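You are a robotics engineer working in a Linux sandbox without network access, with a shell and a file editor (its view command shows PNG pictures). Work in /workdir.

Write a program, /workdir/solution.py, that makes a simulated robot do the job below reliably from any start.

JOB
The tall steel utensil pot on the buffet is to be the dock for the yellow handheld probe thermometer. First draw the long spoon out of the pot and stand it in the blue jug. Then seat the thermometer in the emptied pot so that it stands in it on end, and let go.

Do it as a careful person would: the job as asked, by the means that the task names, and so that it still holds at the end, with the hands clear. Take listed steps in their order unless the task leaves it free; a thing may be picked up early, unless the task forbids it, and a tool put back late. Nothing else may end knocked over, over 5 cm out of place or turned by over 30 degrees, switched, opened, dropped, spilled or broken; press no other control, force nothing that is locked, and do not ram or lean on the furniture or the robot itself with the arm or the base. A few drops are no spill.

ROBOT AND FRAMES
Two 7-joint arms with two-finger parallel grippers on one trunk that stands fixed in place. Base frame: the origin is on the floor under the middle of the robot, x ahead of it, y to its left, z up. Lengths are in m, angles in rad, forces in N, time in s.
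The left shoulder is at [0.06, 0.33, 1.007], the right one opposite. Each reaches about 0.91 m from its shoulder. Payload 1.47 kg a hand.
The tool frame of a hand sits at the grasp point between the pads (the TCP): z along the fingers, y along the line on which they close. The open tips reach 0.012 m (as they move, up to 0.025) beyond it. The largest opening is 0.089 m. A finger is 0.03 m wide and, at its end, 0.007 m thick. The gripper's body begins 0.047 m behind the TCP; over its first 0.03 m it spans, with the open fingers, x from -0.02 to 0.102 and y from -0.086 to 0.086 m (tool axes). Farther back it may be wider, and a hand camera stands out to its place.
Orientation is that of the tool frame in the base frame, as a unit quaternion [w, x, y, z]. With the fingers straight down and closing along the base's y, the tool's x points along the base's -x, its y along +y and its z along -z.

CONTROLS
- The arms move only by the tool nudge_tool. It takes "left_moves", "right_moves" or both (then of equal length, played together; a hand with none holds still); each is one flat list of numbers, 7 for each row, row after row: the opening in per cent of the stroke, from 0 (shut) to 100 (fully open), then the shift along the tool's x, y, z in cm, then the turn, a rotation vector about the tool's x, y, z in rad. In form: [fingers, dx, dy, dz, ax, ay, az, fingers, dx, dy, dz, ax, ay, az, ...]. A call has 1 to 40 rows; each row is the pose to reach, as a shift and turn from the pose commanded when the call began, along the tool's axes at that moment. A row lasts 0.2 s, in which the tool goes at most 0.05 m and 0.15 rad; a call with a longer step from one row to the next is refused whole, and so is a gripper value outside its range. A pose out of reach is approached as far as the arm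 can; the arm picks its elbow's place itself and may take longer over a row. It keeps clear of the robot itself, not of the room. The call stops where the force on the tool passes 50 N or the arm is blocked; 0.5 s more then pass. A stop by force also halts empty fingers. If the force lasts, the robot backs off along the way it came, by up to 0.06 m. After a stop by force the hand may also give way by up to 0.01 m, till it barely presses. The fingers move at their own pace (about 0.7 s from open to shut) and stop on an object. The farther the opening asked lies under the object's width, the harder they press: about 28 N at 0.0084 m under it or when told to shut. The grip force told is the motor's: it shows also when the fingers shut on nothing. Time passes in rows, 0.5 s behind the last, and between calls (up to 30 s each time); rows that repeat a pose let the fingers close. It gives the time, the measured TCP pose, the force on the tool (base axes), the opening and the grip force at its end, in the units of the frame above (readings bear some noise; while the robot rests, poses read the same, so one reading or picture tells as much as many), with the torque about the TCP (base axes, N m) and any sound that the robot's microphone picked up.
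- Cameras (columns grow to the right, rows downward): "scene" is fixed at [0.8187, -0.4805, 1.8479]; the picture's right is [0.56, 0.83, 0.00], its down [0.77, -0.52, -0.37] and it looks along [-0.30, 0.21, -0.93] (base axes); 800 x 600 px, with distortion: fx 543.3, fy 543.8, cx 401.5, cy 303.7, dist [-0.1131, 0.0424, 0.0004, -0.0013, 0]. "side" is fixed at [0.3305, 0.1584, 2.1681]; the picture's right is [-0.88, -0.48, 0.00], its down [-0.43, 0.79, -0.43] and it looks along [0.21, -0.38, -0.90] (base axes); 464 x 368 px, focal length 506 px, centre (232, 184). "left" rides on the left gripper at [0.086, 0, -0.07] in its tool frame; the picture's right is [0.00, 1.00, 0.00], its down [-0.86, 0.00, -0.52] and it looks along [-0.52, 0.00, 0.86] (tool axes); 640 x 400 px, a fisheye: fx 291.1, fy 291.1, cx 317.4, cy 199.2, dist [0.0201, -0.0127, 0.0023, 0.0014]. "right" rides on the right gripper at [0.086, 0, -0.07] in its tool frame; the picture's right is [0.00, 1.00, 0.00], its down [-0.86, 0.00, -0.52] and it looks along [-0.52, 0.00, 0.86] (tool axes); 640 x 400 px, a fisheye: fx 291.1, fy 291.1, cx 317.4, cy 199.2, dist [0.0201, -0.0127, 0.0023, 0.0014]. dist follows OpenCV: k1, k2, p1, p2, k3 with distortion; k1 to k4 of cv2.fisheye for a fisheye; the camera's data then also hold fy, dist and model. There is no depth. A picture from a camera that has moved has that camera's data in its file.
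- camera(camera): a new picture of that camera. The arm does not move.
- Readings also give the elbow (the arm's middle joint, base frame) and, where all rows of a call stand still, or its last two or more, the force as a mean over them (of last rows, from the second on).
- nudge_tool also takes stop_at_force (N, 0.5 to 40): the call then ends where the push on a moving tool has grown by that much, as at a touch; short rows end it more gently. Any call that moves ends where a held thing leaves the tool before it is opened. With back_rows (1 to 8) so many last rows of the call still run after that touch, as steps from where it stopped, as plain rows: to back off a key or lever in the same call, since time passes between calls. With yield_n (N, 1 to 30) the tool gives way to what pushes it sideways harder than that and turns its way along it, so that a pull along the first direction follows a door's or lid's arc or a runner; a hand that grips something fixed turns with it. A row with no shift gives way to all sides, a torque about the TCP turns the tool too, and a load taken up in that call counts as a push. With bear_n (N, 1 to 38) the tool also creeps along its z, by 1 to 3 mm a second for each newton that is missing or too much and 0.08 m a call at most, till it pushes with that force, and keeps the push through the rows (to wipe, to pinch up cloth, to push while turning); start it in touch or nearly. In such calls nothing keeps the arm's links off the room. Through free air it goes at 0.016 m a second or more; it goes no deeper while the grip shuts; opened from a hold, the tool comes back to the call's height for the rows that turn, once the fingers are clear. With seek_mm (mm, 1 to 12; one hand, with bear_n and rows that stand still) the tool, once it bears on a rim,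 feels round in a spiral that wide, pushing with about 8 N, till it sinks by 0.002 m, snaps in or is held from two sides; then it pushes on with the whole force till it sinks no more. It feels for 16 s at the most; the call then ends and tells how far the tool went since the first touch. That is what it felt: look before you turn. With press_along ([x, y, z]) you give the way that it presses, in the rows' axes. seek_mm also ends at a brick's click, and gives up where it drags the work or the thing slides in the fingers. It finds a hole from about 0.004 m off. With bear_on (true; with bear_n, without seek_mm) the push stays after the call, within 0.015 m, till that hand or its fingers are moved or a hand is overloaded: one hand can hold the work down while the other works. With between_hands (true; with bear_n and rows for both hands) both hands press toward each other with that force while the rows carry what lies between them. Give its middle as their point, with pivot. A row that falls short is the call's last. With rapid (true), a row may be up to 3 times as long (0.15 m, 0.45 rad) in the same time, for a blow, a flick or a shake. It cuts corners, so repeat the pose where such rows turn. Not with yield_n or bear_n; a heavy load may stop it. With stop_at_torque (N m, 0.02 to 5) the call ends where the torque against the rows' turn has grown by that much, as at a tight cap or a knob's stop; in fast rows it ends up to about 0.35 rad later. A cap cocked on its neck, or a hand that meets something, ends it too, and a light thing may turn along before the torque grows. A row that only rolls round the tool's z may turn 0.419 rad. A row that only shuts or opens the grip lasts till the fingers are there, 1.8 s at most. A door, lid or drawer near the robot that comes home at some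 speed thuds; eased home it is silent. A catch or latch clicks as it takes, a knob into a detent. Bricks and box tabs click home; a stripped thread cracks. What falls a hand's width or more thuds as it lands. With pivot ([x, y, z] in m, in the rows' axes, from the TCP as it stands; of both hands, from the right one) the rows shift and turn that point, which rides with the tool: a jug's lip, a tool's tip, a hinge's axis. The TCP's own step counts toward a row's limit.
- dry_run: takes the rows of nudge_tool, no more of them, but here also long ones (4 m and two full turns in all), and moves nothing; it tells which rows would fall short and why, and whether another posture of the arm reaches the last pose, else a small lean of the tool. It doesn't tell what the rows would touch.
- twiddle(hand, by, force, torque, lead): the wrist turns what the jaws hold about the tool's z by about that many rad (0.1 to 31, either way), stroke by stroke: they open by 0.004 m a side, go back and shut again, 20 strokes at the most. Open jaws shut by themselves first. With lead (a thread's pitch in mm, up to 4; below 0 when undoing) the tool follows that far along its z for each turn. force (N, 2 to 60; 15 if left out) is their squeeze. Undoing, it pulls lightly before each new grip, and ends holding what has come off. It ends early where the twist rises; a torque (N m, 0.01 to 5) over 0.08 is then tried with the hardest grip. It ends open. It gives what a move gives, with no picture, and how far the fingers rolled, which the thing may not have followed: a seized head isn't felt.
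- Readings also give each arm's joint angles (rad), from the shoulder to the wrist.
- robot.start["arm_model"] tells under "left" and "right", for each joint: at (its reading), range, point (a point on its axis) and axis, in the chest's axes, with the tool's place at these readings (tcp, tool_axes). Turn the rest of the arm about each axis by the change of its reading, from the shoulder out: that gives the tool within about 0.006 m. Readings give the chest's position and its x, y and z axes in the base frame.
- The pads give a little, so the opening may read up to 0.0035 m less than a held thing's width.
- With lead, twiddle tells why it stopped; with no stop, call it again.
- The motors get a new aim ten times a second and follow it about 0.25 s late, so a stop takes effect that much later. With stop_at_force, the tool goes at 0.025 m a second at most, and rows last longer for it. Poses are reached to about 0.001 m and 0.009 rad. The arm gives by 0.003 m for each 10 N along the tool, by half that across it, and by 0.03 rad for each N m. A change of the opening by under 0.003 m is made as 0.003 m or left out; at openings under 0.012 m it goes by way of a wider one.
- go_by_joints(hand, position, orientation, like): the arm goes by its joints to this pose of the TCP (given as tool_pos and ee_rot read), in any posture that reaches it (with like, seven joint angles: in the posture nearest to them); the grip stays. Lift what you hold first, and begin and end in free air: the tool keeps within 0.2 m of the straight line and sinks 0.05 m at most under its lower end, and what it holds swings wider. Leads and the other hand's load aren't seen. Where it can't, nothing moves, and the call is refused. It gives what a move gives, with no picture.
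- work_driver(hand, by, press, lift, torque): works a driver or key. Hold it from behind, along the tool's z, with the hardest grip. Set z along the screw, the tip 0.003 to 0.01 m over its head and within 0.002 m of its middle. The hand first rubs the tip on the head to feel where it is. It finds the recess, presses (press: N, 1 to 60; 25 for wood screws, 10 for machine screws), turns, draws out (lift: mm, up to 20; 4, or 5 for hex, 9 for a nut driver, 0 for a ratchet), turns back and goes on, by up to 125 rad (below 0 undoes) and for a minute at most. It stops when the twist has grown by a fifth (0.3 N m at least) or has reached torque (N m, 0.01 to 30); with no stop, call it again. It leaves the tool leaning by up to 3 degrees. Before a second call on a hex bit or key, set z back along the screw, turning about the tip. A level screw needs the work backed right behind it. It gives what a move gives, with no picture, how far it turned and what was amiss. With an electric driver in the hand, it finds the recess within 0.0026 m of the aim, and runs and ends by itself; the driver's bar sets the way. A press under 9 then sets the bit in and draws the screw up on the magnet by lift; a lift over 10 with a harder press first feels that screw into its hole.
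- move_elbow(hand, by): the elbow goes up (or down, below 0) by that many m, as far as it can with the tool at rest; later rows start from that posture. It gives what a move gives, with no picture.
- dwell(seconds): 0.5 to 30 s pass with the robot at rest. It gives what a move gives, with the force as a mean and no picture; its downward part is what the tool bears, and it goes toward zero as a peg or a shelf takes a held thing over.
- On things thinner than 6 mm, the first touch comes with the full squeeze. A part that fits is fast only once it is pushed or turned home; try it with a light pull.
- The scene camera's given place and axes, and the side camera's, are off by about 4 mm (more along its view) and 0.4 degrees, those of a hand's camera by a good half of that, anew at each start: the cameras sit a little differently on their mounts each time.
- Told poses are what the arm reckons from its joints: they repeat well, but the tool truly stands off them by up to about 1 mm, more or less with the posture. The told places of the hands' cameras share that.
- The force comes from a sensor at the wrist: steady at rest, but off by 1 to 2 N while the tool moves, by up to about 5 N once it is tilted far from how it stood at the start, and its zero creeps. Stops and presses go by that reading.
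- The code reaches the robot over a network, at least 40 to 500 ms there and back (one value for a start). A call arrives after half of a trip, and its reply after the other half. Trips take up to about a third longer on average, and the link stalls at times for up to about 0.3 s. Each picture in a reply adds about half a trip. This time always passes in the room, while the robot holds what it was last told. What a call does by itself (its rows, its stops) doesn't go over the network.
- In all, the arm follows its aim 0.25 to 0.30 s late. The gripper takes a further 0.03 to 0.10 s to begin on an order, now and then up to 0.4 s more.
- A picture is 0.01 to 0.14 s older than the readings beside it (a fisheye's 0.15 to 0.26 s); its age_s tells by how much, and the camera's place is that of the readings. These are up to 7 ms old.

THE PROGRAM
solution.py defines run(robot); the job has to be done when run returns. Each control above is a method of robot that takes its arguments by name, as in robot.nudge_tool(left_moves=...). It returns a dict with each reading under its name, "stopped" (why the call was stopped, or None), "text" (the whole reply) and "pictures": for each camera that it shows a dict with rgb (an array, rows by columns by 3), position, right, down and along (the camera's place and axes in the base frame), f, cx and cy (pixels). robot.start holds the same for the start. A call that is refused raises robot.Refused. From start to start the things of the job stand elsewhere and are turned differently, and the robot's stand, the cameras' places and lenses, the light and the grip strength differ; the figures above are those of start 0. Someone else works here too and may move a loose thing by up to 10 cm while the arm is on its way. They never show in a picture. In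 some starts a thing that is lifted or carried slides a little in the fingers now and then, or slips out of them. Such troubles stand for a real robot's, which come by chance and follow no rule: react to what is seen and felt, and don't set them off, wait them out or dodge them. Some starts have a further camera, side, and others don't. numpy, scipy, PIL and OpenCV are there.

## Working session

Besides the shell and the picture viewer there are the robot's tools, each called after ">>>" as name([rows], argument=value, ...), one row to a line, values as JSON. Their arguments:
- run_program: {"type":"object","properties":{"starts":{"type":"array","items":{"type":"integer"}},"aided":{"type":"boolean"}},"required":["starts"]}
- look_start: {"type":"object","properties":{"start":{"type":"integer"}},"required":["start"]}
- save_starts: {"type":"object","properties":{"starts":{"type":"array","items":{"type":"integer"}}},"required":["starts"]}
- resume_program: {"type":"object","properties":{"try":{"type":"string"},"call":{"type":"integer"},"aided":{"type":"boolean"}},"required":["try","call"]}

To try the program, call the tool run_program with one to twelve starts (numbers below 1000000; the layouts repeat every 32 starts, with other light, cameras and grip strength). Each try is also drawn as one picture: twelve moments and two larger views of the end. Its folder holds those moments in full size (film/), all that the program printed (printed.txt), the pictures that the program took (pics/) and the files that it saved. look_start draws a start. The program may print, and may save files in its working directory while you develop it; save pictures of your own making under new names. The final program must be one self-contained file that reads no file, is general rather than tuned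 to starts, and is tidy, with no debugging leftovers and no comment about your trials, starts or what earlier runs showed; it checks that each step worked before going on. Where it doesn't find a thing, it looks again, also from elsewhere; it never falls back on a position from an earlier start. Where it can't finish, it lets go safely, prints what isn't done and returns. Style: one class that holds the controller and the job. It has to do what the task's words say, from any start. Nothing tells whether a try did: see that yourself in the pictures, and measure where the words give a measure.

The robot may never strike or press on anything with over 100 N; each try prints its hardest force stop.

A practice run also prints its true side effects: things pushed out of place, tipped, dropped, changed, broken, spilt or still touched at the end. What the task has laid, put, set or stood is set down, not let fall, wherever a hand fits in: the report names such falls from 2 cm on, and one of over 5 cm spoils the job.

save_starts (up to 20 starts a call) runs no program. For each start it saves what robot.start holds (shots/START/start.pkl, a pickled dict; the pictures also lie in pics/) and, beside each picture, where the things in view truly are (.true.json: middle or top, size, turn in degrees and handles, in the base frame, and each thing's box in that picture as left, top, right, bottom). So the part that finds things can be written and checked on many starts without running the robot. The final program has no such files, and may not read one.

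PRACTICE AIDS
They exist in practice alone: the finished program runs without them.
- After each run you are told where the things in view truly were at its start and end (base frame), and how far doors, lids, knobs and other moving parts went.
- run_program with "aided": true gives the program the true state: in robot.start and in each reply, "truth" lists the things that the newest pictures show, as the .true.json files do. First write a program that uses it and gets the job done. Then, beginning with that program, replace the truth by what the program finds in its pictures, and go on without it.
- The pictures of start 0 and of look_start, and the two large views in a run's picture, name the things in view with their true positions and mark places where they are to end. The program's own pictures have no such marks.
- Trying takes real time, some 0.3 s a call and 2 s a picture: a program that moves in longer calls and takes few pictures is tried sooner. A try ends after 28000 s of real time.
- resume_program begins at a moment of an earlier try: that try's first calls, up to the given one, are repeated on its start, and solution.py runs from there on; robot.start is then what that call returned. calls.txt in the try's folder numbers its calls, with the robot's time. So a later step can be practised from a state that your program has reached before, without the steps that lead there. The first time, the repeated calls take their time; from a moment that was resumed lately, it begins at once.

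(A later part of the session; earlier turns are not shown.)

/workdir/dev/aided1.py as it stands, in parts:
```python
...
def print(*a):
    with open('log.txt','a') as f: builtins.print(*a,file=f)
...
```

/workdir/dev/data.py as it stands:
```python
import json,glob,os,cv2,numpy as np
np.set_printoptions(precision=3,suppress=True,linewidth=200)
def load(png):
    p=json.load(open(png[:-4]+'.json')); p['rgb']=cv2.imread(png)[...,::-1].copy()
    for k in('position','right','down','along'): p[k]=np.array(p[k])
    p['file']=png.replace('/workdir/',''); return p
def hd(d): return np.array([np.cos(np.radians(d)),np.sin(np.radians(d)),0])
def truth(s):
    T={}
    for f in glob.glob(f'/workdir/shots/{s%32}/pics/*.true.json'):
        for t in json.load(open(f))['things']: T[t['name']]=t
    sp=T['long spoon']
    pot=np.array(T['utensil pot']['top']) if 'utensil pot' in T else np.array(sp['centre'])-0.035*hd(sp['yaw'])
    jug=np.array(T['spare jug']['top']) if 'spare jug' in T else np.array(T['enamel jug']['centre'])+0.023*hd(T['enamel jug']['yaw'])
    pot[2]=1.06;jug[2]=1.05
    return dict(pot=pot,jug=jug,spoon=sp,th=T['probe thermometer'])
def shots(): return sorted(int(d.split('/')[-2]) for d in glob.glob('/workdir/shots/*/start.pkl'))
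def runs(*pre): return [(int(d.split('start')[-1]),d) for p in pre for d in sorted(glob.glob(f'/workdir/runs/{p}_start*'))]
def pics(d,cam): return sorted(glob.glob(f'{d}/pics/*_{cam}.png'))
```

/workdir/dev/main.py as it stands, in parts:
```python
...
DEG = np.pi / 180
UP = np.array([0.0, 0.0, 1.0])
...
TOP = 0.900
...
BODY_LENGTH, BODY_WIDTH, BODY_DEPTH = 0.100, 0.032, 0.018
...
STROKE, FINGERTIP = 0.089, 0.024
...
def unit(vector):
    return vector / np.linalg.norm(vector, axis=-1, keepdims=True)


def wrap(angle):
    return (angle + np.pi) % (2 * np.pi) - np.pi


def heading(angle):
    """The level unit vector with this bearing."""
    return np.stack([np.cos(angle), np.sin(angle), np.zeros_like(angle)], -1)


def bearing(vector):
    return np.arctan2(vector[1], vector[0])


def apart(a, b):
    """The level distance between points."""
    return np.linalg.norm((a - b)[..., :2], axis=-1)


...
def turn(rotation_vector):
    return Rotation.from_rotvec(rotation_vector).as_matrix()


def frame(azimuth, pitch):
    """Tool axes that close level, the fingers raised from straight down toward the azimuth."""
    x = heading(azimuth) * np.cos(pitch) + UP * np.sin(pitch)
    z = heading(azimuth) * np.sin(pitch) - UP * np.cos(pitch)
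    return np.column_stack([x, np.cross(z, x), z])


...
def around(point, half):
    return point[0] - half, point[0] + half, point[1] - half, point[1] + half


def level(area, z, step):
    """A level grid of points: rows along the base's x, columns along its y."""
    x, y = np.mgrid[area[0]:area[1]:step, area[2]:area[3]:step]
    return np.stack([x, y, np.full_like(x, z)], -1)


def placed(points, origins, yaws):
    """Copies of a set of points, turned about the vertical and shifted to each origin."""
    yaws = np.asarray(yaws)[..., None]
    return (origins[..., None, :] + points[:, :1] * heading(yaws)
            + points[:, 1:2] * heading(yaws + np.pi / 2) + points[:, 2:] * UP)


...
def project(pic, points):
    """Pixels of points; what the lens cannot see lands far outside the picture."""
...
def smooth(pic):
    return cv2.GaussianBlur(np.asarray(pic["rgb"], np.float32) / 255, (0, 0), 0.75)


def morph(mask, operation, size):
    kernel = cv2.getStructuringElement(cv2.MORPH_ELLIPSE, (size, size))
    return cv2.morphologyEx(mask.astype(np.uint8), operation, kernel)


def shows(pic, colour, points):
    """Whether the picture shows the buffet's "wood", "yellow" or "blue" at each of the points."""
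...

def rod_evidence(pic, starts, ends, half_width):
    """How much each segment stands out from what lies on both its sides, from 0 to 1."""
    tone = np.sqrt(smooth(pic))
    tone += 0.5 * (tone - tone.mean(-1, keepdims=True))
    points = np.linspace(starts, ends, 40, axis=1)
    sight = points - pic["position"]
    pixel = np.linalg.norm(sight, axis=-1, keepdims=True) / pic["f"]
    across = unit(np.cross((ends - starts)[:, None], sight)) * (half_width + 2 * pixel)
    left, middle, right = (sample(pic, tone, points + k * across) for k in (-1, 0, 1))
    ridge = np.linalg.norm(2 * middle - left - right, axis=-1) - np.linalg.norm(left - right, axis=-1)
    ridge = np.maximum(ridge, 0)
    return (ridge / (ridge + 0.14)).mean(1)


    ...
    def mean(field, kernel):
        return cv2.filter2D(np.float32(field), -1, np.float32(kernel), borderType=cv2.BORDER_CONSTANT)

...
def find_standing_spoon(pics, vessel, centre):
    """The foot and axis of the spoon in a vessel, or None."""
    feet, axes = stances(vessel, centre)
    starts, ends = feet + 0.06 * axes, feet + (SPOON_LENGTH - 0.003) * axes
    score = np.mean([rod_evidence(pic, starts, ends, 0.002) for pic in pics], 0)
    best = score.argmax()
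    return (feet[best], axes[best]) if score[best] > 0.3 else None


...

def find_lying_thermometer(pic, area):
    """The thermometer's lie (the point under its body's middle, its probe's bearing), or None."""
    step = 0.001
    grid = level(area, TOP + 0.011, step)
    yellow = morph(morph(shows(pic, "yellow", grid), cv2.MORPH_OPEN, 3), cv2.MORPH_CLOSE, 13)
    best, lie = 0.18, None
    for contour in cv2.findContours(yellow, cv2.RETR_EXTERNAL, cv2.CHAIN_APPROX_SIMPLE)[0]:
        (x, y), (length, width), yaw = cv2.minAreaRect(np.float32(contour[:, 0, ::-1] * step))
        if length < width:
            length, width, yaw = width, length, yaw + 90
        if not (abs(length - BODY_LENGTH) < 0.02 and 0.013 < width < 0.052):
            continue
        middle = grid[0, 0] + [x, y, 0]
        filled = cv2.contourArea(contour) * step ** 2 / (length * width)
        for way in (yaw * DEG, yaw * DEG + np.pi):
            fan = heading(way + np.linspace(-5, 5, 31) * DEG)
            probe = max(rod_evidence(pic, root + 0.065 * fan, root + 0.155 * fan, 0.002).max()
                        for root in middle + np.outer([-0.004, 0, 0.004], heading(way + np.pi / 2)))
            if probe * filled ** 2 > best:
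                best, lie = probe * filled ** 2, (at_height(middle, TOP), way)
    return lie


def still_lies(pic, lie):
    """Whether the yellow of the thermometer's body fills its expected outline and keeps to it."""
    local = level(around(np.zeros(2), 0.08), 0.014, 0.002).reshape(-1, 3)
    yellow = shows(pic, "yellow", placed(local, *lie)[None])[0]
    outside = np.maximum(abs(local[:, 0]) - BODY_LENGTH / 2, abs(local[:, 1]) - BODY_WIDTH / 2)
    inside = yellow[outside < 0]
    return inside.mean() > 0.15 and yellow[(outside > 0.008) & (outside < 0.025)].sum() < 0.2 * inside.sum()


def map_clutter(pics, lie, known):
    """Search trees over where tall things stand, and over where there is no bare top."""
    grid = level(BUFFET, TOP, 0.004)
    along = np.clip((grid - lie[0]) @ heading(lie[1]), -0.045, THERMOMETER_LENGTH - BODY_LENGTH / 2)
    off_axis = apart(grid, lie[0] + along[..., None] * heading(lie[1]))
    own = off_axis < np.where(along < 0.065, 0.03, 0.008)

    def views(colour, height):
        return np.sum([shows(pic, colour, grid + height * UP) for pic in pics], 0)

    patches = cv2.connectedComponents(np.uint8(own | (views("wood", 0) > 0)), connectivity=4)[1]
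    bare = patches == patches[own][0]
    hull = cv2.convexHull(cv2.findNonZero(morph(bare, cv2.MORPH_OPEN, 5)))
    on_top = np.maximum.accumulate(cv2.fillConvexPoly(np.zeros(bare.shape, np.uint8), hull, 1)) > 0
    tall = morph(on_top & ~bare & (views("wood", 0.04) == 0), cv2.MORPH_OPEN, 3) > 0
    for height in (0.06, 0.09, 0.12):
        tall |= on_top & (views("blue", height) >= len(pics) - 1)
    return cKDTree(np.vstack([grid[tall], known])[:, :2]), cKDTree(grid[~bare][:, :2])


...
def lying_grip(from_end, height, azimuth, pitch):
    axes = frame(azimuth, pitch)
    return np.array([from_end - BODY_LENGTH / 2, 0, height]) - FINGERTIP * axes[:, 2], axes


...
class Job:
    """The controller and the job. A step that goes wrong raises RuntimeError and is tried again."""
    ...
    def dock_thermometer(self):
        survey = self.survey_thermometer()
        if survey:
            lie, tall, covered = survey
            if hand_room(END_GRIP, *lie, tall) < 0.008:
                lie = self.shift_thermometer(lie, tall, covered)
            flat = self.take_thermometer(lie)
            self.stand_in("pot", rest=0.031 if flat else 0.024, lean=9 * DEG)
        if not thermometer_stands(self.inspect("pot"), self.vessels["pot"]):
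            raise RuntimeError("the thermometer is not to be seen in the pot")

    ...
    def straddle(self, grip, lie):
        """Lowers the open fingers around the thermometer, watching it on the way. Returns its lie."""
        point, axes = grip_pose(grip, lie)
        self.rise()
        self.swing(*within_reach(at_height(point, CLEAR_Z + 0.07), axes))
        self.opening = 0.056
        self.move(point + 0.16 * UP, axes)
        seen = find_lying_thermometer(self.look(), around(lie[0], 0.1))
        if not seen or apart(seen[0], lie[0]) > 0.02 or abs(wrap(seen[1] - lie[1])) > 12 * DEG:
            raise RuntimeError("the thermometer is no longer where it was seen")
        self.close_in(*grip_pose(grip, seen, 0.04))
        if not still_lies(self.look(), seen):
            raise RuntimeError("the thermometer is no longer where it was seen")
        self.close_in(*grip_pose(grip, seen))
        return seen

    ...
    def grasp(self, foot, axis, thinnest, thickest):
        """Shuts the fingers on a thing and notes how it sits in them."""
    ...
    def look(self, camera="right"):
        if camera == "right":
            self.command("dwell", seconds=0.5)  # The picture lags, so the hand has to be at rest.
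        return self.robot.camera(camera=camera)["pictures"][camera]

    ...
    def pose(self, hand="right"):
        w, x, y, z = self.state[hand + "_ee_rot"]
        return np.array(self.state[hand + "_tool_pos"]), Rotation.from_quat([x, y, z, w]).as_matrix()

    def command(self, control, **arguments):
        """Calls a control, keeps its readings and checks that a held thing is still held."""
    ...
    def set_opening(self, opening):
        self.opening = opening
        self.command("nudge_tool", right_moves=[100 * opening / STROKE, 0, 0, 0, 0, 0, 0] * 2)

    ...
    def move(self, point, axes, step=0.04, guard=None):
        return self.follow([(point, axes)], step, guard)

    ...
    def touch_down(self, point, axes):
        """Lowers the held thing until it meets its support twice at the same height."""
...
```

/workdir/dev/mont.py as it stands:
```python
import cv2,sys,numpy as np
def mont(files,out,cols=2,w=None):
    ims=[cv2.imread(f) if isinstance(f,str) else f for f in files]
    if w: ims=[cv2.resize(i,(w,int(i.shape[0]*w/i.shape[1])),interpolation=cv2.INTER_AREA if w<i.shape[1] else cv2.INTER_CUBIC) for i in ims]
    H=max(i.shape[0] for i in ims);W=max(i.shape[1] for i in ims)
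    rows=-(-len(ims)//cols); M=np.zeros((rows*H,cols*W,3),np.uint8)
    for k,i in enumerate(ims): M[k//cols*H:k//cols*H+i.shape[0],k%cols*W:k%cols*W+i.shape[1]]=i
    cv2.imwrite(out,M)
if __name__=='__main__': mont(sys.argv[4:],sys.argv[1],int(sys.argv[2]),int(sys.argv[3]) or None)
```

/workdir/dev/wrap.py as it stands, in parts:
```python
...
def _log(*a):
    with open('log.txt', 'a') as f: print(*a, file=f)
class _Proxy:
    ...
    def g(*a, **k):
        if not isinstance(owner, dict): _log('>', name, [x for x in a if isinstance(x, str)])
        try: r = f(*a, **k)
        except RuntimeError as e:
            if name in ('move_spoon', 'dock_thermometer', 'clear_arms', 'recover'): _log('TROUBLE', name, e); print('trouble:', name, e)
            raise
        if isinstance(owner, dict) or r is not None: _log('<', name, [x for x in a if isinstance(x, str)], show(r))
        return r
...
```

View /workdir/dev/a.png

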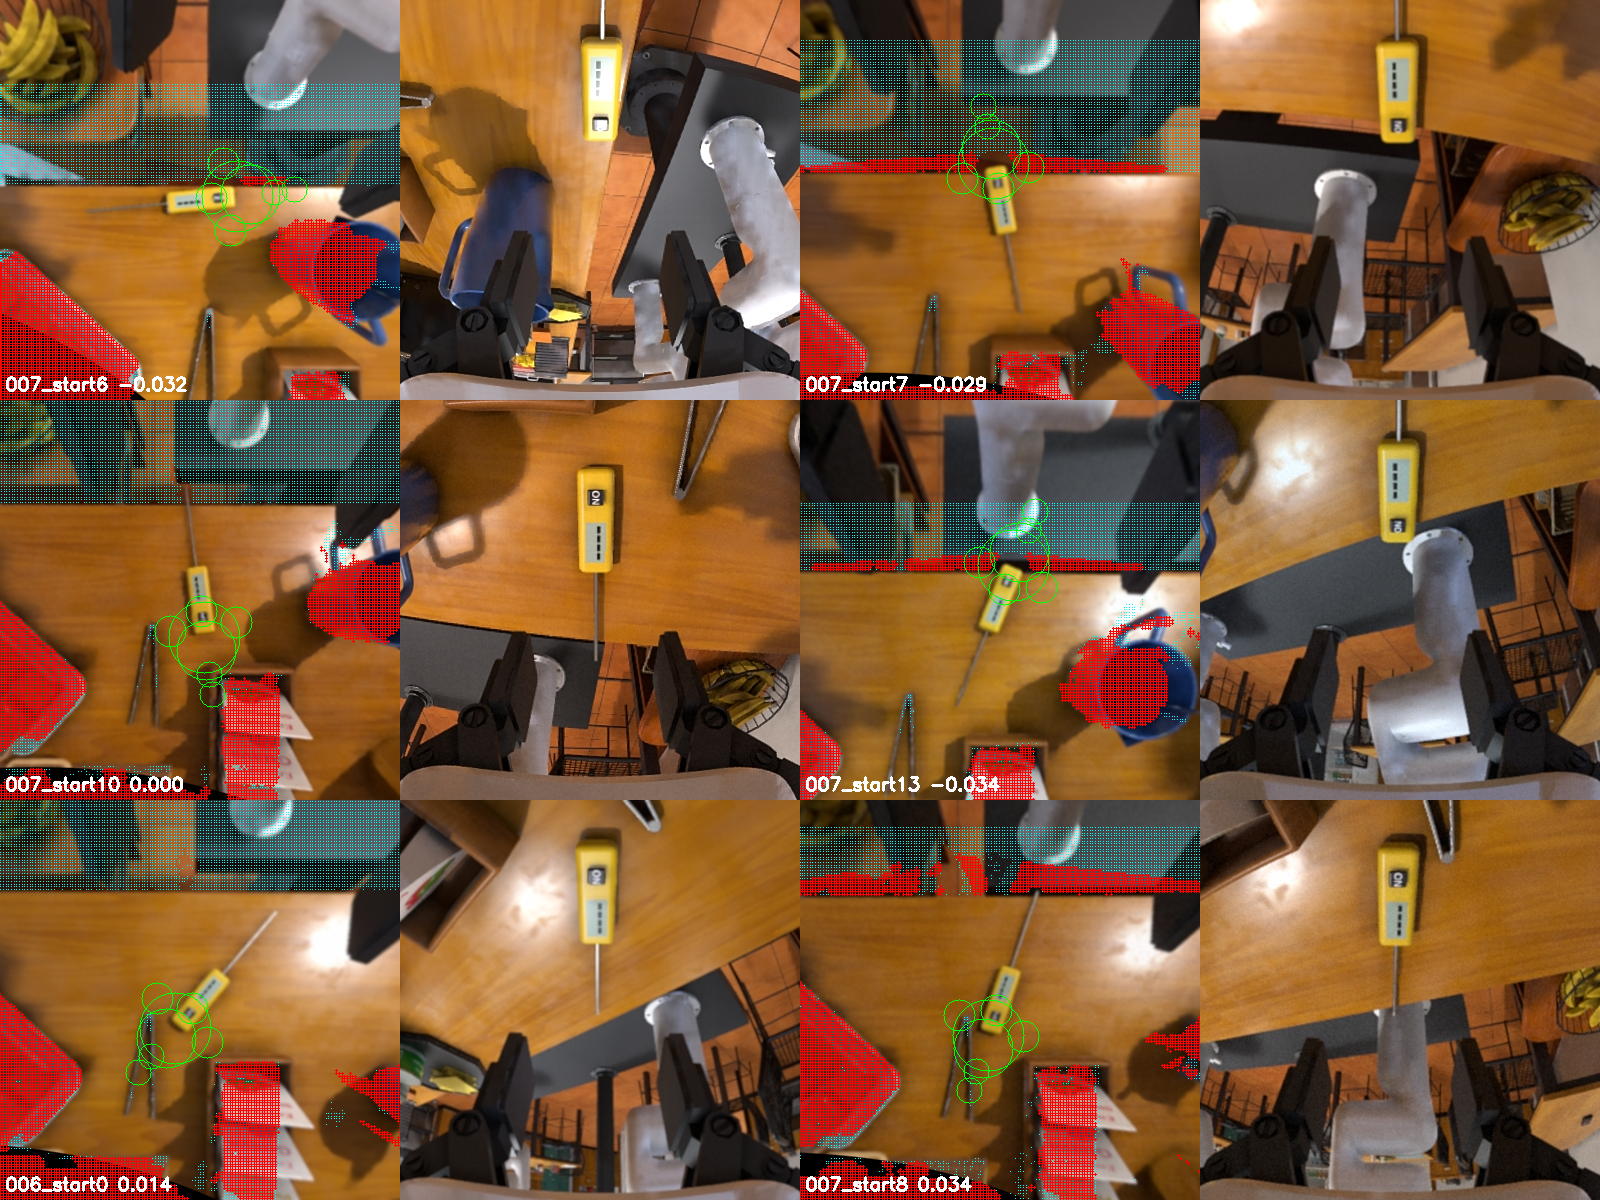

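```bash
cd /workdir/dev && python3 - <<'E'
s=open('main.py').read()
a=s.index("    hull = cv2.convexHull"); b=s.index("    tall = morph(on_top")
s=s[:a]+'''    near = abs(grid[0, :, 1] - lie[0][1]) < 0.2
    on_top = grid[..., 0] > np.median(grid[bare.argmax(0)[near], 0, 0]) + 0.006
    bare &= on_top
'''+s[b:]
a=s.index("def find_lying_thermometer"); b=s.index("def still_lies")
s=s[:a]+'''def yellow_bodies(pic, area):
    """Yields each yellow patch of the thermometer body's size as two opposite lies, with its fullness.

    A lie is the point of the buffet under the body's middle, and the bearing of the probe.
    """
    step = 0.001
    grid = level(area, TOP + 0.011, step)
    yellow = morph(morph(shows(pic, "yellow", grid), cv2.MORPH_OPEN, 3), cv2.MORPH_CLOSE, 13)
    for contour in cv2.findContours(yellow, cv2.RETR_EXTERNAL, cv2.CHAIN_APPROX_SIMPLE)[0]:
        (x, y), (length, width), yaw = cv2.minAreaRect(np.float32(contour[:, 0, ::-1] * step))
        if length < width:
            length, width, yaw = width, length, yaw + 90
        if abs(length - BODY_LENGTH) < 0.02 and 0.013 < width < 0.052:
            fullness = cv2.contourArea(contour) * step ** 2 / (length * width)
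            for way in (yaw * DEG, yaw * DEG + np.pi):
                yield (np.array([area[0] + x, area[2] + y, TOP]), way), fullness


def find_lying_thermometer(pic, area):
    """The lie of the yellow body that has a probe, or None."""
    best, lie = 0.18, None
    for (middle, way), fullness in yellow_bodies(pic, area):
        fan = heading(way + np.linspace(-5, 5, 31) * DEG)
        roots = placed(np.array([[0, aside, 0.01] for aside in (-0.004, 0, 0.004)]), middle, way)
        score = fullness ** 2 * max(rod_evidence(pic, root + 0.06 * fan, root + 0.16 * fan).max()
                                    for root in roots)
        if score > best:
            best, lie = score, (middle, way)
    return lie


'''+s[b:]
s=s.replace("def rod_evidence(pic, starts, ends, half_width):","def rod_evidence(pic, starts, ends):").replace("(half_width + 2 * pixel)","(0.002 + 2 * pixel)").replace("starts, ends, 0.002)","starts, ends)")
s=s.replace('''        seen = find_lying_thermometer(self.look(), around(lie[0], 0.1))
        if not seen or apart(seen[0], lie[0]) > 0.02 or abs(wrap(seen[1] - lie[1])) > 12 * DEG:
''','''        seen = next((body for body, _ in yellow_bodies(self.look(), around(lie[0], 0.1))
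                     if apart(body[0], lie[0]) < 0.015 and abs(wrap(body[1] - lie[1])) < 10 * DEG), None)
        if not seen:
''')
s=s.replace("self.move(point + 0.16 * UP, axes)","self.move(point + 0.14 * UP, axes)").replace("*lie, tall) < 0.008","*lie, tall) < 0.018")
open('main.py','w').write(s)
E
grep -A9 "< locate \['pot'\]" ../runs/007_start8/log.txt | sed -n '12,21p' | cut -c1-130
cat > exp1.py <<'E'

def run(robot):
    J=Job.__new__(Job); J.robot=_Proxy(robot); J.state=robot.start; J.opening=0.0; J.vessels={}; J.spoon_top=None; J.load=None
    def T(tag=''):
        t=robot.camera(camera='scene')['truth']; t=t['things'] if isinstance(t,dict) else t; t={x['name']:x for x in t}; h=t['probe thermometer']
        d=heading(h['yaw']*DEG)*abs(np.cos(h['tilt']*DEG))-UP*np.sin(h['tilt']*DEG); tip=np.array(h['centre'])+0.11*d
        _log('EXP',tag,'tip',((tip-pot)@np.column_stack([f,l,UP])*1000).round(),'lean f,l',(np.array([-d@f,-d@l])/DEG).round(1),'pot',t.get('utensil pot',{}).get('top'))
        return tip,-d
    pot=np.array([0.683,-0.162,0.904]); p,R=J.pose(); az=bearing(R[:,1])+np.pi/2; f=heading(az); l=heading(az+np.pi/2)
    tip,ax=T('start'); J.load=R.T@(tip-p),70*DEG
    def hold(foot,way,lean):
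        R=turn(np.cross(UP,way)*lean)@frame(az,J.load[1]); return foot-R@J.load[0],R
    for name,way,rest,lean,slow in VARIANTS(f,l):
        lean*=DEG; foot=pot+(rest-0.156*np.tan(lean))*way
        J.move(*hold(pot+0.04*UP,way,0),step=0.02); J.move(*hold(foot+0.015*UP,way,lean),step=0.01)
        J.touch_down(*hold(foot-0.02*UP,way,lean)); T(name+' down')
        if slow:
            J.command('nudge_tool',right_moves=[v for g in np.arange(0.030,0.0601,0.0032) for v in [100*g/STROKE,0,0,0,0,0,0]*2]) if not setattr(J,'load',None) else 0
        J.load=None; J.set_opening(0.06); T(name+' open')
        p,R=J.pose(); J.move(p-0.07*R[:,2],R,step=0.015); J.command('dwell',seconds=20); tip,ax=T(name+' 20s')
        z=frame(az,70*DEG-np.arcsin(ax@f))[:,2]; y=unit(np.cross(z,ax)); R=np.column_stack([np.cross(y,z),y,z]); p=tip+0.187*ax-0.0225*z
        J.move(p,R,step=0.01); J.grasp(tip,ax,0.01,0.04); J.move(p+0.02*UP-0.005*way,R,step=0.01)
def VARIANTS(f,l): return [('side5',l,0.028,5,1),('fwd4',f,0.034,4,0),('side4',l,0.024,3,1),('fwd6c',f,0.039,6,0),('fwd3',f,0.031,3,0),('back',-f,0.034,4,0),('fwd9slow',f,0.031,9,1)]
E
cat main.py wrap.py exp1.py > ../solution.py; sed -n '84,92p' ../runs/007_start8/calls.txt | cut -c1-100
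```

```text
< locate ['pot'] (array([ 0.6785, -0.1613,  1.06  ]), np.float64(0.5106715946538465))
90    nudge  t 144.5 [0.6599, -0.1721, 1.2913] q [0.12, -0.13, 0.12, 1.84, 0.91, 0.33, -0.95] F [-0.8, -1.7, -0.8] gap 0.032 27.1 
91    nudge 4 t 152.0 [0.6931, -0.1546, 1.1305] q [0.2, 0.07, 0.11, 1.92, 1.11, 0.19, -1.21] F [-0.3, -1.6, -1.1] gap 0.032 26.6 e
> over_inside ['pot']
93    camera right [('long spoon', [0.475, -0.081, 1.02], -116.0, 11), ('probe thermometer', [0.7, -0.15, 1.047], -149.0, 81)]
< over_inside ['pot'] True
> touch_down []
94    nudge 2 t 158.4 [0.6926, -0.1537, 1.0963] q [0.19, 0.11, 0.14, 1.94, 1.34, 0.16, -1.44] F [-0.2, -1.4, -0.2] gap 0.032 27.4 
95    nudge 2 t 159.7 [0.6922, -0.1538, 1.0963] q [0.19, 0.11, 0.14, 1.94, 1.34, 0.16, -1.44] F [-0.3, -1.8, -0.1] gap 0.032 27.2 
> release []
84 130.9 s nudge_tool
85 132.3 s nudge_tool
86 135.8 s nudge_tool
87 139.8 s nudge_tool
88 141.0 s dwell
89 141.3 s camera
90 144.5 s nudge_tool
91 152.0 s nudge_tool
92 153.2 s dwell
```

>>> resume_program(try="007_start8", call=90, aided=true)

```text
start 8: the program crashed; ended at 349 s after 69 calls; force stops 0; side effects: none; picture: runs/008_start8/film.png
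truly, at the start (base frame, m): long spoon middle [0.658, -0.138, 1.02], turned 136.0 degrees; spare jug top [0.46, -0.113, 0.905], turned 124.0 degrees; probe thermometer middle [0.351, -0.41, 0.909], turned 161.0 degrees; utensil pot top [0.683, -0.162, 0.904], turned 116.0 degrees; margarine tub lid middle [0.418, 0.069, 0.961], turned -66.0 degrees; cream cheese tub lid middle [0.418, 0.164, 0.981], turned -75.0 degrees; thermometer button middle [0.432, -0.437, 0.921], slid to -0.0 (shut 0.0, open 0.003); toaster lever middle [0.66, 0.068, 1.024], slid to -0.0 (shut 0.0, open 0.076); jam pouch middle [0.541, -0.339, 0.977], turned -96.0 degrees; margarine tub middle [0.418, 0.069, 0.933], turned -66.0 degrees; enamel jug middle [0.473, -0.132, 0.975], turned 124.0 degrees; cream cheese tub middle [0.418, 0.164, 0.943], turned -75.0 degrees; bread tongs middle [0.506, -0.492, 0.907], turned -5.0 degrees; bread tongs arm middle [0.511, -0.473, 0.907], turned to -0.0 degrees (shut 0.0, open 14.0); toaster middle [0.66, 0.086, 0.995], turned 0.0 degrees; jam pouch middle [0.593, -0.339, 0.977], turned -96.0 degrees
truly, at the end (base frame, m): long spoon middle [0.475, -0.081, 1.02], turned -116.0 degrees; spare jug top [0.46, -0.113, 0.905], turned 124.0 degrees; probe thermometer middle [0.693, -0.159, 1.002], turned -153.0 degrees; utensil pot top [0.687, -0.16, 0.904], turned 114.0 degrees; thermometer button middle [0.719, -0.146, 1.082], slid to -0.0 (shut 0.0, open 0.003); utensil pot middle [0.687, -0.16, 0.98], turned 114.0 degrees; toaster browning dial middle [0.69, -0.03, 0.938], turned to 100.0 degrees (shut 0.0, open 250.0); toaster cancel button middle [0.63, -0.026, 0.938], slid to -0.0 (shut 0.0, open 0.002); jam pouch middle [0.645, -0.339,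 0.977], turned -96.0 degrees; toaster lever middle [0.66, 0.068, 1.024], slid to -0.0 (shut 0.0, open 0.076); jam pouch middle [0.593, -0.339, 0.977], turned -96.0 degrees; enamel jug middle [0.473, -0.132, 0.975], turned 124.0 degrees; jam pouch middle [0.541, -0.339, 0.977], turned -96.0 degrees; wooden caddy middle [0.591, -0.339, 0.93], turned -90.0 degrees; toaster middle [0.66, 0.086, 0.995], turned 0.0 degrees; cream cheese tub lid middle [0.418, 0.164, 0.981], turned -75.0 degrees
truly, parts that move: thermometer button slides from 0 (shut) to 3 (open) mm: -0 at the start, -0 to -0 on the way, -0 at the end; toaster lever slides from 0 (shut) to 76 (open) mm: -0 at the start, -0 to -0 on the way, -0 at the end; bread tongs arm turns from 0 (shut) to 14 (open) degrees: -0 at the start, -0 to -0 on the way, -0 at the end; toaster cancel button slides from 0 (shut) to 2 (open) mm: -0 at the start, -0 to -0 on the way, -0 at the end; toaster browning dial turns from 0 (shut) to 250 (open) degrees: 100 at the start, 100 to 100 on the way, 100 at the end; bread box lid turns from 0 (shut) to 88 (open) degrees: -0 at the start, -0 to -0 on the way, -0 at the end
Traceback (most recent call last):
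  File "solution.py", line 789, in run
    J.move(*hold(pot+0.04*UP,way,0),step=0.02); J.move(*hold(foot+0.015*UP,way,lean),step=0.01)
    ~~~~~~^^^^^^^^^^^^^^^^^^^^^^^^^^^^^^^^^^^^
  File "solution.py", line 668, in move
    return self.follow([(point, axes)], step, guard)
           ~~~~~~~~~~~^^^^^^^^^^^^^^^^^^^^^^^^^^^^^^
  File "solution.py", line 660, in follow
    stopped = self.command("nudge_tool", **{hand + "_moves": np.ravel(rows).tolist()}, **options)
  File "solution.py", line 638, in command
    raise RuntimeError("the held thing slipped out of the fingers")
RuntimeError: the held thing slipped out of the fingers
```

```bash
cd /workdir && grep -h EXP runs/008*/log.txt
```

```text
EXP start tip [ -3.   3. 196.] lean f,l [-0. -0.] pot None
EXP side5 down tip [ 1. 24.  0.] lean f,l [0. 0.] pot None
EXP side5 open tip [ 1. 26. -1.] lean f,l [0. 0.] pot None
EXP side5 20s tip [ 1. 26. -1.] lean f,l [0. 0.] pot None
EXP fwd4 down tip [26.  1.  0.] lean f,l [ 4.  -0.3] pot None
EXP fwd4 open tip [24.  2.  0.] lean f,l [ 5.  -0.4] pot None
EXP fwd4 20s tip [24.  2.  0.] lean f,l [ 5.  -0.4] pot None
EXP side4 down tip [-0. 21.  0.] lean f,l [-0.2  1. ] pot None
EXP side4 open tip [ 2. 16.  0.] lean f,l [-10.9   0.2] pot None
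EXP side4 20s tip [44.  8. -1.] lean f,l [-24.1   2.2] pot None
EXP fwd6c down tip [25.  0.  0.] lean f,l [ 3.  -0.2] pot None
EXP fwd6c open tip [24.  1. -0.] lean f,l [ 6.8 -1.6] pot None
EXP fwd6c 20s tip [24.  1. -0.] lean f,l [ 6.8 -1.6] pot None
EXP fwd3 down tip [23. -0.  0.] lean f,l [3.  0.2] pot None
EXP fwd3 open tip [-39.  -3.  -0.] lean f,l [26.  -0.1] pot None
EXP fwd3 20s tip [-39.  -3.  -0.] lean f,l [26.  -0.1] pot None
```

```bash
cd /workdir/dev && cat > t_held.py <<'E'
from data import *; import main as V, re, ast
from scipy.optimize import least_squares
from mont import mont
UP=V.UP;DEG=V.DEG
def tool(p):
    x=-0.857*p['down']-0.515*p['along']; z=-0.515*p['down']+0.857*p['along']; R=np.column_stack([x,p['right'],z]); return p['position']-R@[0.086,0,-0.07],R
D=[]
for s,d in runs('005'):
    fs=pics(d,'right'); L=[ast.literal_eval(l.split('right',1)[1].strip()) for l in open(d+'/log.txt') if 'TRUTH right' in l]
    if len(fs)>=22 and s not in(1,8):
        for k in(-5,-4): t=L[k]; D.append((s,fs[k],np.array(t['centre']),t['yaw'],t['tilt']))
for s,d in runs('006','007','009','010'):
    fs=pics(d,'right')[1:]; L=open(d+'/log.txt').read().split('\n'); k=0; held=False
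    for l in L:
        if "stand_in ['pot']" in l: held=True
        if 'release' in l or 'over_inside' in l or 'TROUBLE' in l: held=False
        if 'camera right' in l:
            if held: t=[x for x in ast.literal_eval(l.split('right',1)[1].strip()) if 'probe' in x[0]][0]; D.append((s,fs[k],np.array(t[1]),t[2],t[3]))
            k+=1
def yellow(pic):
    h,s,v=cv2.split(cv2.cvtColor(V.smooth(pic),cv2.COLOR_RGB2HSV)); warm=(h>26)&(h<40)&(s>.6)&(v>.3); h=h-np.median(h[warm]); return (h>8)&(h<35)&(s>.42)&(v>.1)
def fit(pic,mid,axis,across,size,rho=0.004):
    signs=np.mgrid[-1:2:2,-1:2:2,-1:2:2].reshape(3,-1).T; ways=V.heading(np.arange(16)*np.pi/8)[:,:2]
    B=np.column_stack([axis,across,np.cross(axis,across)])
    def corners(q,half): return mid+B@[q[0],0,q[1]]+(signs*half)@(V.turn(q[2]*across)@B).T
    zone=cv2.fillConvexPoly(np.zeros(pic['rgb'].shape[:2],np.uint8),cv2.convexHull(np.int32(V.project(pic,corners([0,0,0],size/2+[.012,.004,.012])))),1)
    m=V.morph(yellow(pic)*zone,cv2.MORPH_OPEN,3); seen=(np.argwhere(m)[:,::-1]@ways.T).max(0)
    def mis(q):
        c=corners(q,size/2-rho); return np.r_[(V.project(pic,c)@ways.T+(rho*pic['f']/np.linalg.norm(c-pic['position'],axis=1))[:,None]).max(0)-seen,q/[.004,.006,.1]]
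    r=least_squares(mis,np.zeros(3),loss='soft_l1',x_scale=[.01,.01,.1]); return r.x,r.fun[:16],m
ims=[]
for s,f,c,yaw,tilt in D:
    p=load(f); t,R=tool(p); side=(s==17); g=V.EDGEWISE_GRIP if side else V.lying_grip(0.028 if '005' in f else 0.033,.0075,np.pi,-20*DEG)
    mid=t+R@g[1].T@(np.array([0,0,.016 if side else .009])-g[0]); axis=R@g[1].T@[-1,0,0]
    q,res,m=fit(p,mid,axis,R[:,1],np.array([.1,.018,.032] if side else [.1,.032,.018]))
    d=hd(yaw)*abs(np.cos(tilt*DEG))-UP*np.sin(tilt*DEG); e=c-0.06*d-mid; n=np.cross(axis,R[:,1])
    print(f[5:17],'true',np.array([e@axis*1e3,e@n*1e3,np.cross(axis,-d)@R[:,1]/DEG]).round(1),'fit',(q*[1e3,1e3,1/DEG]).round(1),'rms',res.std().round(1),res.mean().round(1))
    im=p['rgb'][...,::-1].copy(); cv2.drawContours(im,cv2.findContours(m,cv2.RETR_LIST,cv2.CHAIN_APPROX_NONE)[0],-1,(255,0,255),1); ims.append(im[170:380,245:395])
mont(ims,'a.png',12)
E
python3 t_held.py
```

```text
dir/runs/005 true [-0.5  3.2  0.2] fit [-8.5  8.9  2.4] rms 2.2 0.7
dir/runs/005 true [-0.1  2.5  0.3] fit [-5.5  8.9  3. ] rms 7.9 4.1
dir/runs/005 true [ 0.2 -0.4  0. ] fit [-3.4  2.4  0.5] rms 1.3 0.1
dir/runs/005 true [-0.3 -0.1  0.4] fit [-4.7  4.6  1.1] rms 1.3 0.1
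dir/runs/005 true [-0.2  0.9  0. ] fit [-1.7  3.5  0.4] rms 3.2 0.5
dir/runs/005 true [-0.6  2.6  2. ] fit [-3.3  6.7  3. ] rms 2.8 0.6
dir/runs/005 true [0.4 0.2 0.3] fit [-3.4  3.8  1.1] rms 1.9 0.3
dir/runs/005 true [-0.1 -0.1 -0.3] fit [-3.6  4.9  1.6] rms 1.6 0.1
dir/runs/005 true [0.4 0.6 0.1] fit [ 1.8  6.1 10. ] rms 5.2 1.3
dir/runs/005 true [-0.3  0.1  0.1] fit [-0.6  2.6  1.3] rms 0.8 -0.1
dir/runs/005 true [ 0.1 -1.7  1.1] fit [ 0.5 -2.2  1.2] rms 5.5 -1.0
dir/runs/005 true [-0.3 -0.5 -0.1] fit [-3.2  2.1  1.9] rms 6.7 2.0
dir/runs/005 true [ 0.7 -0.9  0.2] fit [ 2.6  6.  -1.2] rms 12.2 -1.0
dir/runs/005 true [-0.  -0.1  0.4] fit [-0.9  5.   1. ] rms 4.2 1.3
dir/runs/005 true [ 1.6 -0.4  0.2] fit [-3.7  0.8  0.2] rms 5.5 -1.8
dir/runs/005 true [0.9 2.2 3.1] fit [-3.4  4.6  4.9] rms 1.0 -0.2
dir/runs/005 true [-0.3  0.7 -0. ] fit [-2.2 15.1 17.2] rms 5.4 -0.4
dir/runs/005 true [-0.3 -0.7  0.3] fit [-5.6  5.4  1.1] rms 1.1 0.1
dir/runs/006 true [ 0.8 -0.8  0.6] fit [-3.   2.4  1. ] rms 2.1 0.3
dir/runs/007 true [-1.1  4.2  5.1] fit [-3.7  5.8  6.6] rms 3.0 0.6
dir/runs/007 true [ 2.7 -0.9  0.1] fit [-4.9  6.3  1.5] rms 3.3 1.4
dir/runs/007 true [-27.2  -3.    7.1] fit [-19.8  -5.9  15.2] rms 7.6 -1.9
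dir/runs/007 true [ 4.  -0.1  0.1] fit [13.9 -7.   7. ] rms 5.2 -0.3
```

View /workdir/dev/a.png

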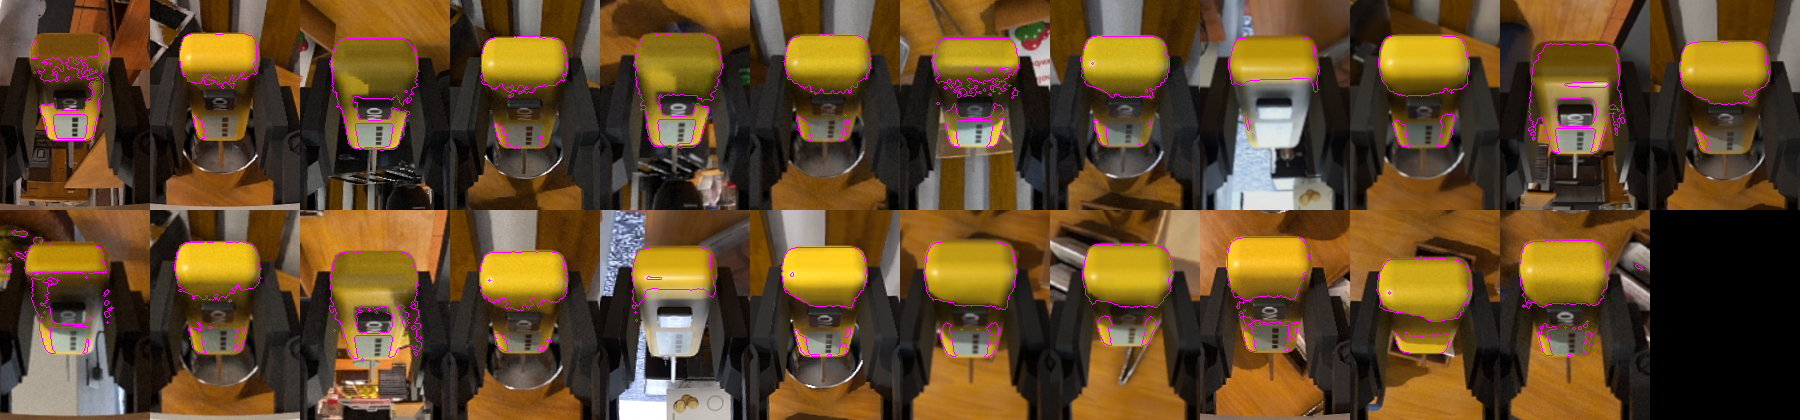

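```bash
cd /workdir/dev && python3 - <<'E'
s=open('exp1.py').read()
a=s.index("    for name,way,rest")
s=s[:a]+'''    lean=10*DEG
    def at(rest): return hold(pot+(rest-0.146*np.tan(lean))*f+0.01*UP,f,lean)
    J.move(*hold(pot+0.04*UP,f,0),step=0.02); J.move(*at(0.024),step=0.01)
    for rest in np.arange(0.027,0.05,0.0025):
        J.move(*at(rest)); a=J.state['right_ft_force']; J.command('dwell',seconds=0.5); _log('EXP',round(rest,4),round(np.array(a)@f,2),round(np.array(J.state['right_mean force'])@f,2),J.state['right_mean force'],J.state['right_ft_torque'])
    _log('EXP',J.state['text'][-420:]); T()
    for g in (0.5,0.8):
        J.move(*at(0.03),step=0.005); r=J.move(*at(0.062),step=0.001,guard=g); _log('EXP guard',g,r,(J.pose()[0]-at(0)[0])@f); T()
'''
open('exp2.py','w').write(s)
E
cat main.py wrap.py exp2.py > ../solution.py; wc -l main.py
```

```text
733 main.py
```

>>> resume_program(try="007_start8", call=90, aided=true)

```text
start 8: the program ran to its end; ended at 179 s after 30 calls; force stops 0; side effects: probe is still touched; picture: runs/009_start8/film.png
truly, at the start (base frame, m): long spoon middle [0.658, -0.138, 1.02], turned 136.0 degrees; spare jug top [0.46, -0.113, 0.905], turned 124.0 degrees; probe thermometer middle [0.351, -0.41, 0.909], turned 161.0 degrees; utensil pot top [0.683, -0.162, 0.904], turned 116.0 degrees; margarine tub lid middle [0.418, 0.069, 0.961], turned -66.0 degrees; cream cheese tub lid middle [0.418, 0.164, 0.981], turned -75.0 degrees; thermometer button middle [0.432, -0.437, 0.921], slid to -0.0 (shut 0.0, open 0.003); toaster lever middle [0.66, 0.068, 1.024], slid to -0.0 (shut 0.0, open 0.076); jam pouch middle [0.541, -0.339, 0.977], turned -96.0 degrees; margarine tub middle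 [0.418, 0.069, 0.933], turned -66.0 degrees; enamel jug middle [0.473, -0.132, 0.975], turned 124.0 degrees; cream cheese tub middle [0.418, 0.164, 0.943], turned -75.0 degrees; bread tongs middle [0.506, -0.492, 0.907], turned -5.0 degrees; bread tongs arm middle [0.511, -0.473, 0.907], turned to -0.0 degrees (shut 0.0, open 14.0); toaster middle [0.66, 0.086, 0.995], turned 0.0 degrees; jam pouch middle [0.593, -0.339, 0.977], turned -96.0 degrees
truly, at the end (base frame, m): long spoon middle [0.475, -0.081, 1.02], turned -116.0 degrees; spare jug top [0.46, -0.113, 0.905], turned 124.0 degrees; probe thermometer middle [0.704, -0.149, 1.012], turned -152.0 degrees; utensil pot top [0.691, -0.156, 0.904], turned 120.0 degrees; thermometer button middle [0.708, -0.147, 1.098], slid to -0.0 (shut 0.0, open 0.003); utensil pot middle [0.691, -0.156, 0.98], turned 120.0 degrees; toaster browning dial middle [0.69, -0.03, 0.938], turned to 100.0 degrees (shut 0.0, open 250.0); toaster cancel button middle [0.63, -0.026, 0.938], slid to -0.0 (shut 0.0, open 0.002); toaster lever middle [0.66, 0.068, 1.024], slid to -0.0 (shut 0.0, open 0.076); jam pouch middle [0.645, -0.339, 0.977], turned -96.0 degrees; jam pouch middle [0.593, -0.339, 0.977], turned -96.0 degrees; toaster middle [0.66, 0.086, 0.995], turned 0.0 degrees; enamel jug middle [0.473, -0.132, 0.975], turned 124.0 degrees; wooden caddy middle [0.591, -0.339, 0.93], turned -90.0 degrees; jam pouch middle [0.541, -0.339, 0.977], turned -96.0 degrees; cream cheese tub lid middle [0.418, 0.164, 0.981], turned -75.0 degrees
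truly, parts that move: thermometer button slides from 0 (shut) to 3 (open) mm: -0 at the start, -0 to -0 on the way, -0 at the end; toaster lever slides from 0 (shut) to 76 (open) mm: -0 at the start, -0 to -0 on the way, -0 at the end; bread tongs arm turns from 0 (shut) to 14 (open) degrees: -0 at the start, -0 to -0 on the way, -0 at the end; toaster browning dial turns from 0 (shut) to 250 (open) degrees: 100 at the start, 100 to 100 on the way, 100 at the end; toaster cancel button slides from 0 (shut) to 2 (open) mm: -0 at the start, -0 to -0 on the way, -0 at the end
```

```bash
cd /workdir && grep -h -A0 EXP runs/009*/log.txt | grep -v "^--"
```

```text
EXP start tip [ -3.   3. 196.] lean f,l [-0. -0.] pot None
EXP 0.027 -1.44 -1.29 [-0.58, -1.61, -1.2] [0.15, -0.13, 0.1]
EXP 0.0295 -1.09 -1.11 [-0.39, -1.59, -1.2] [0.14, -0.11, 0.12]
EXP 0.032 -1.08 -1.16 [-0.43, -1.62, -1.13] [0.12, -0.1, 0.11]
EXP 0.0345 -1.13 -1.12 [-0.4, -1.59, -1.11] [0.1, -0.08, 0.09]
EXP 0.037 -1.91 -1.64 [-0.7, -2.11, -0.92] [0.13, -0.12, 0.12]
EXP 0.0395 -1.67 -1.43 [-0.65, -1.78, -1.18] [0.12, -0.11, 0.1]
EXP 0.042 -1.91 -1.47 [-0.62, -1.9, -1.21] [0.11, -0.12, 0.11]
EXP 0.0445 -1.91 -1.12 [-0.41, -1.56, -1.3] [0.14, -0.12, 0.1]
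EXP 0.047 -2.1 -1.69 [-1.11, -1.48, -0.95] [0.13, -0.09, 0.13]
EXP 0.0495 -2.16 -1.93 [-1.13, -1.94, -0.84] [0.12, -0.12, 0.09]
EXP  1.1067]
EXP  tip [20.  2.  4.] lean f,l [10.9 -0.2] pot None
EXP guard 0.5 True 0.03245652413910982
EXP  tip [ 2. -1.  0.] lean f,l [11.9  0.6] pot None
EXP guard 0.8 True 0.030854198567143973
EXP  tip [4. 2. 0.] lean f,l [10.9 -0.2] pot None
```

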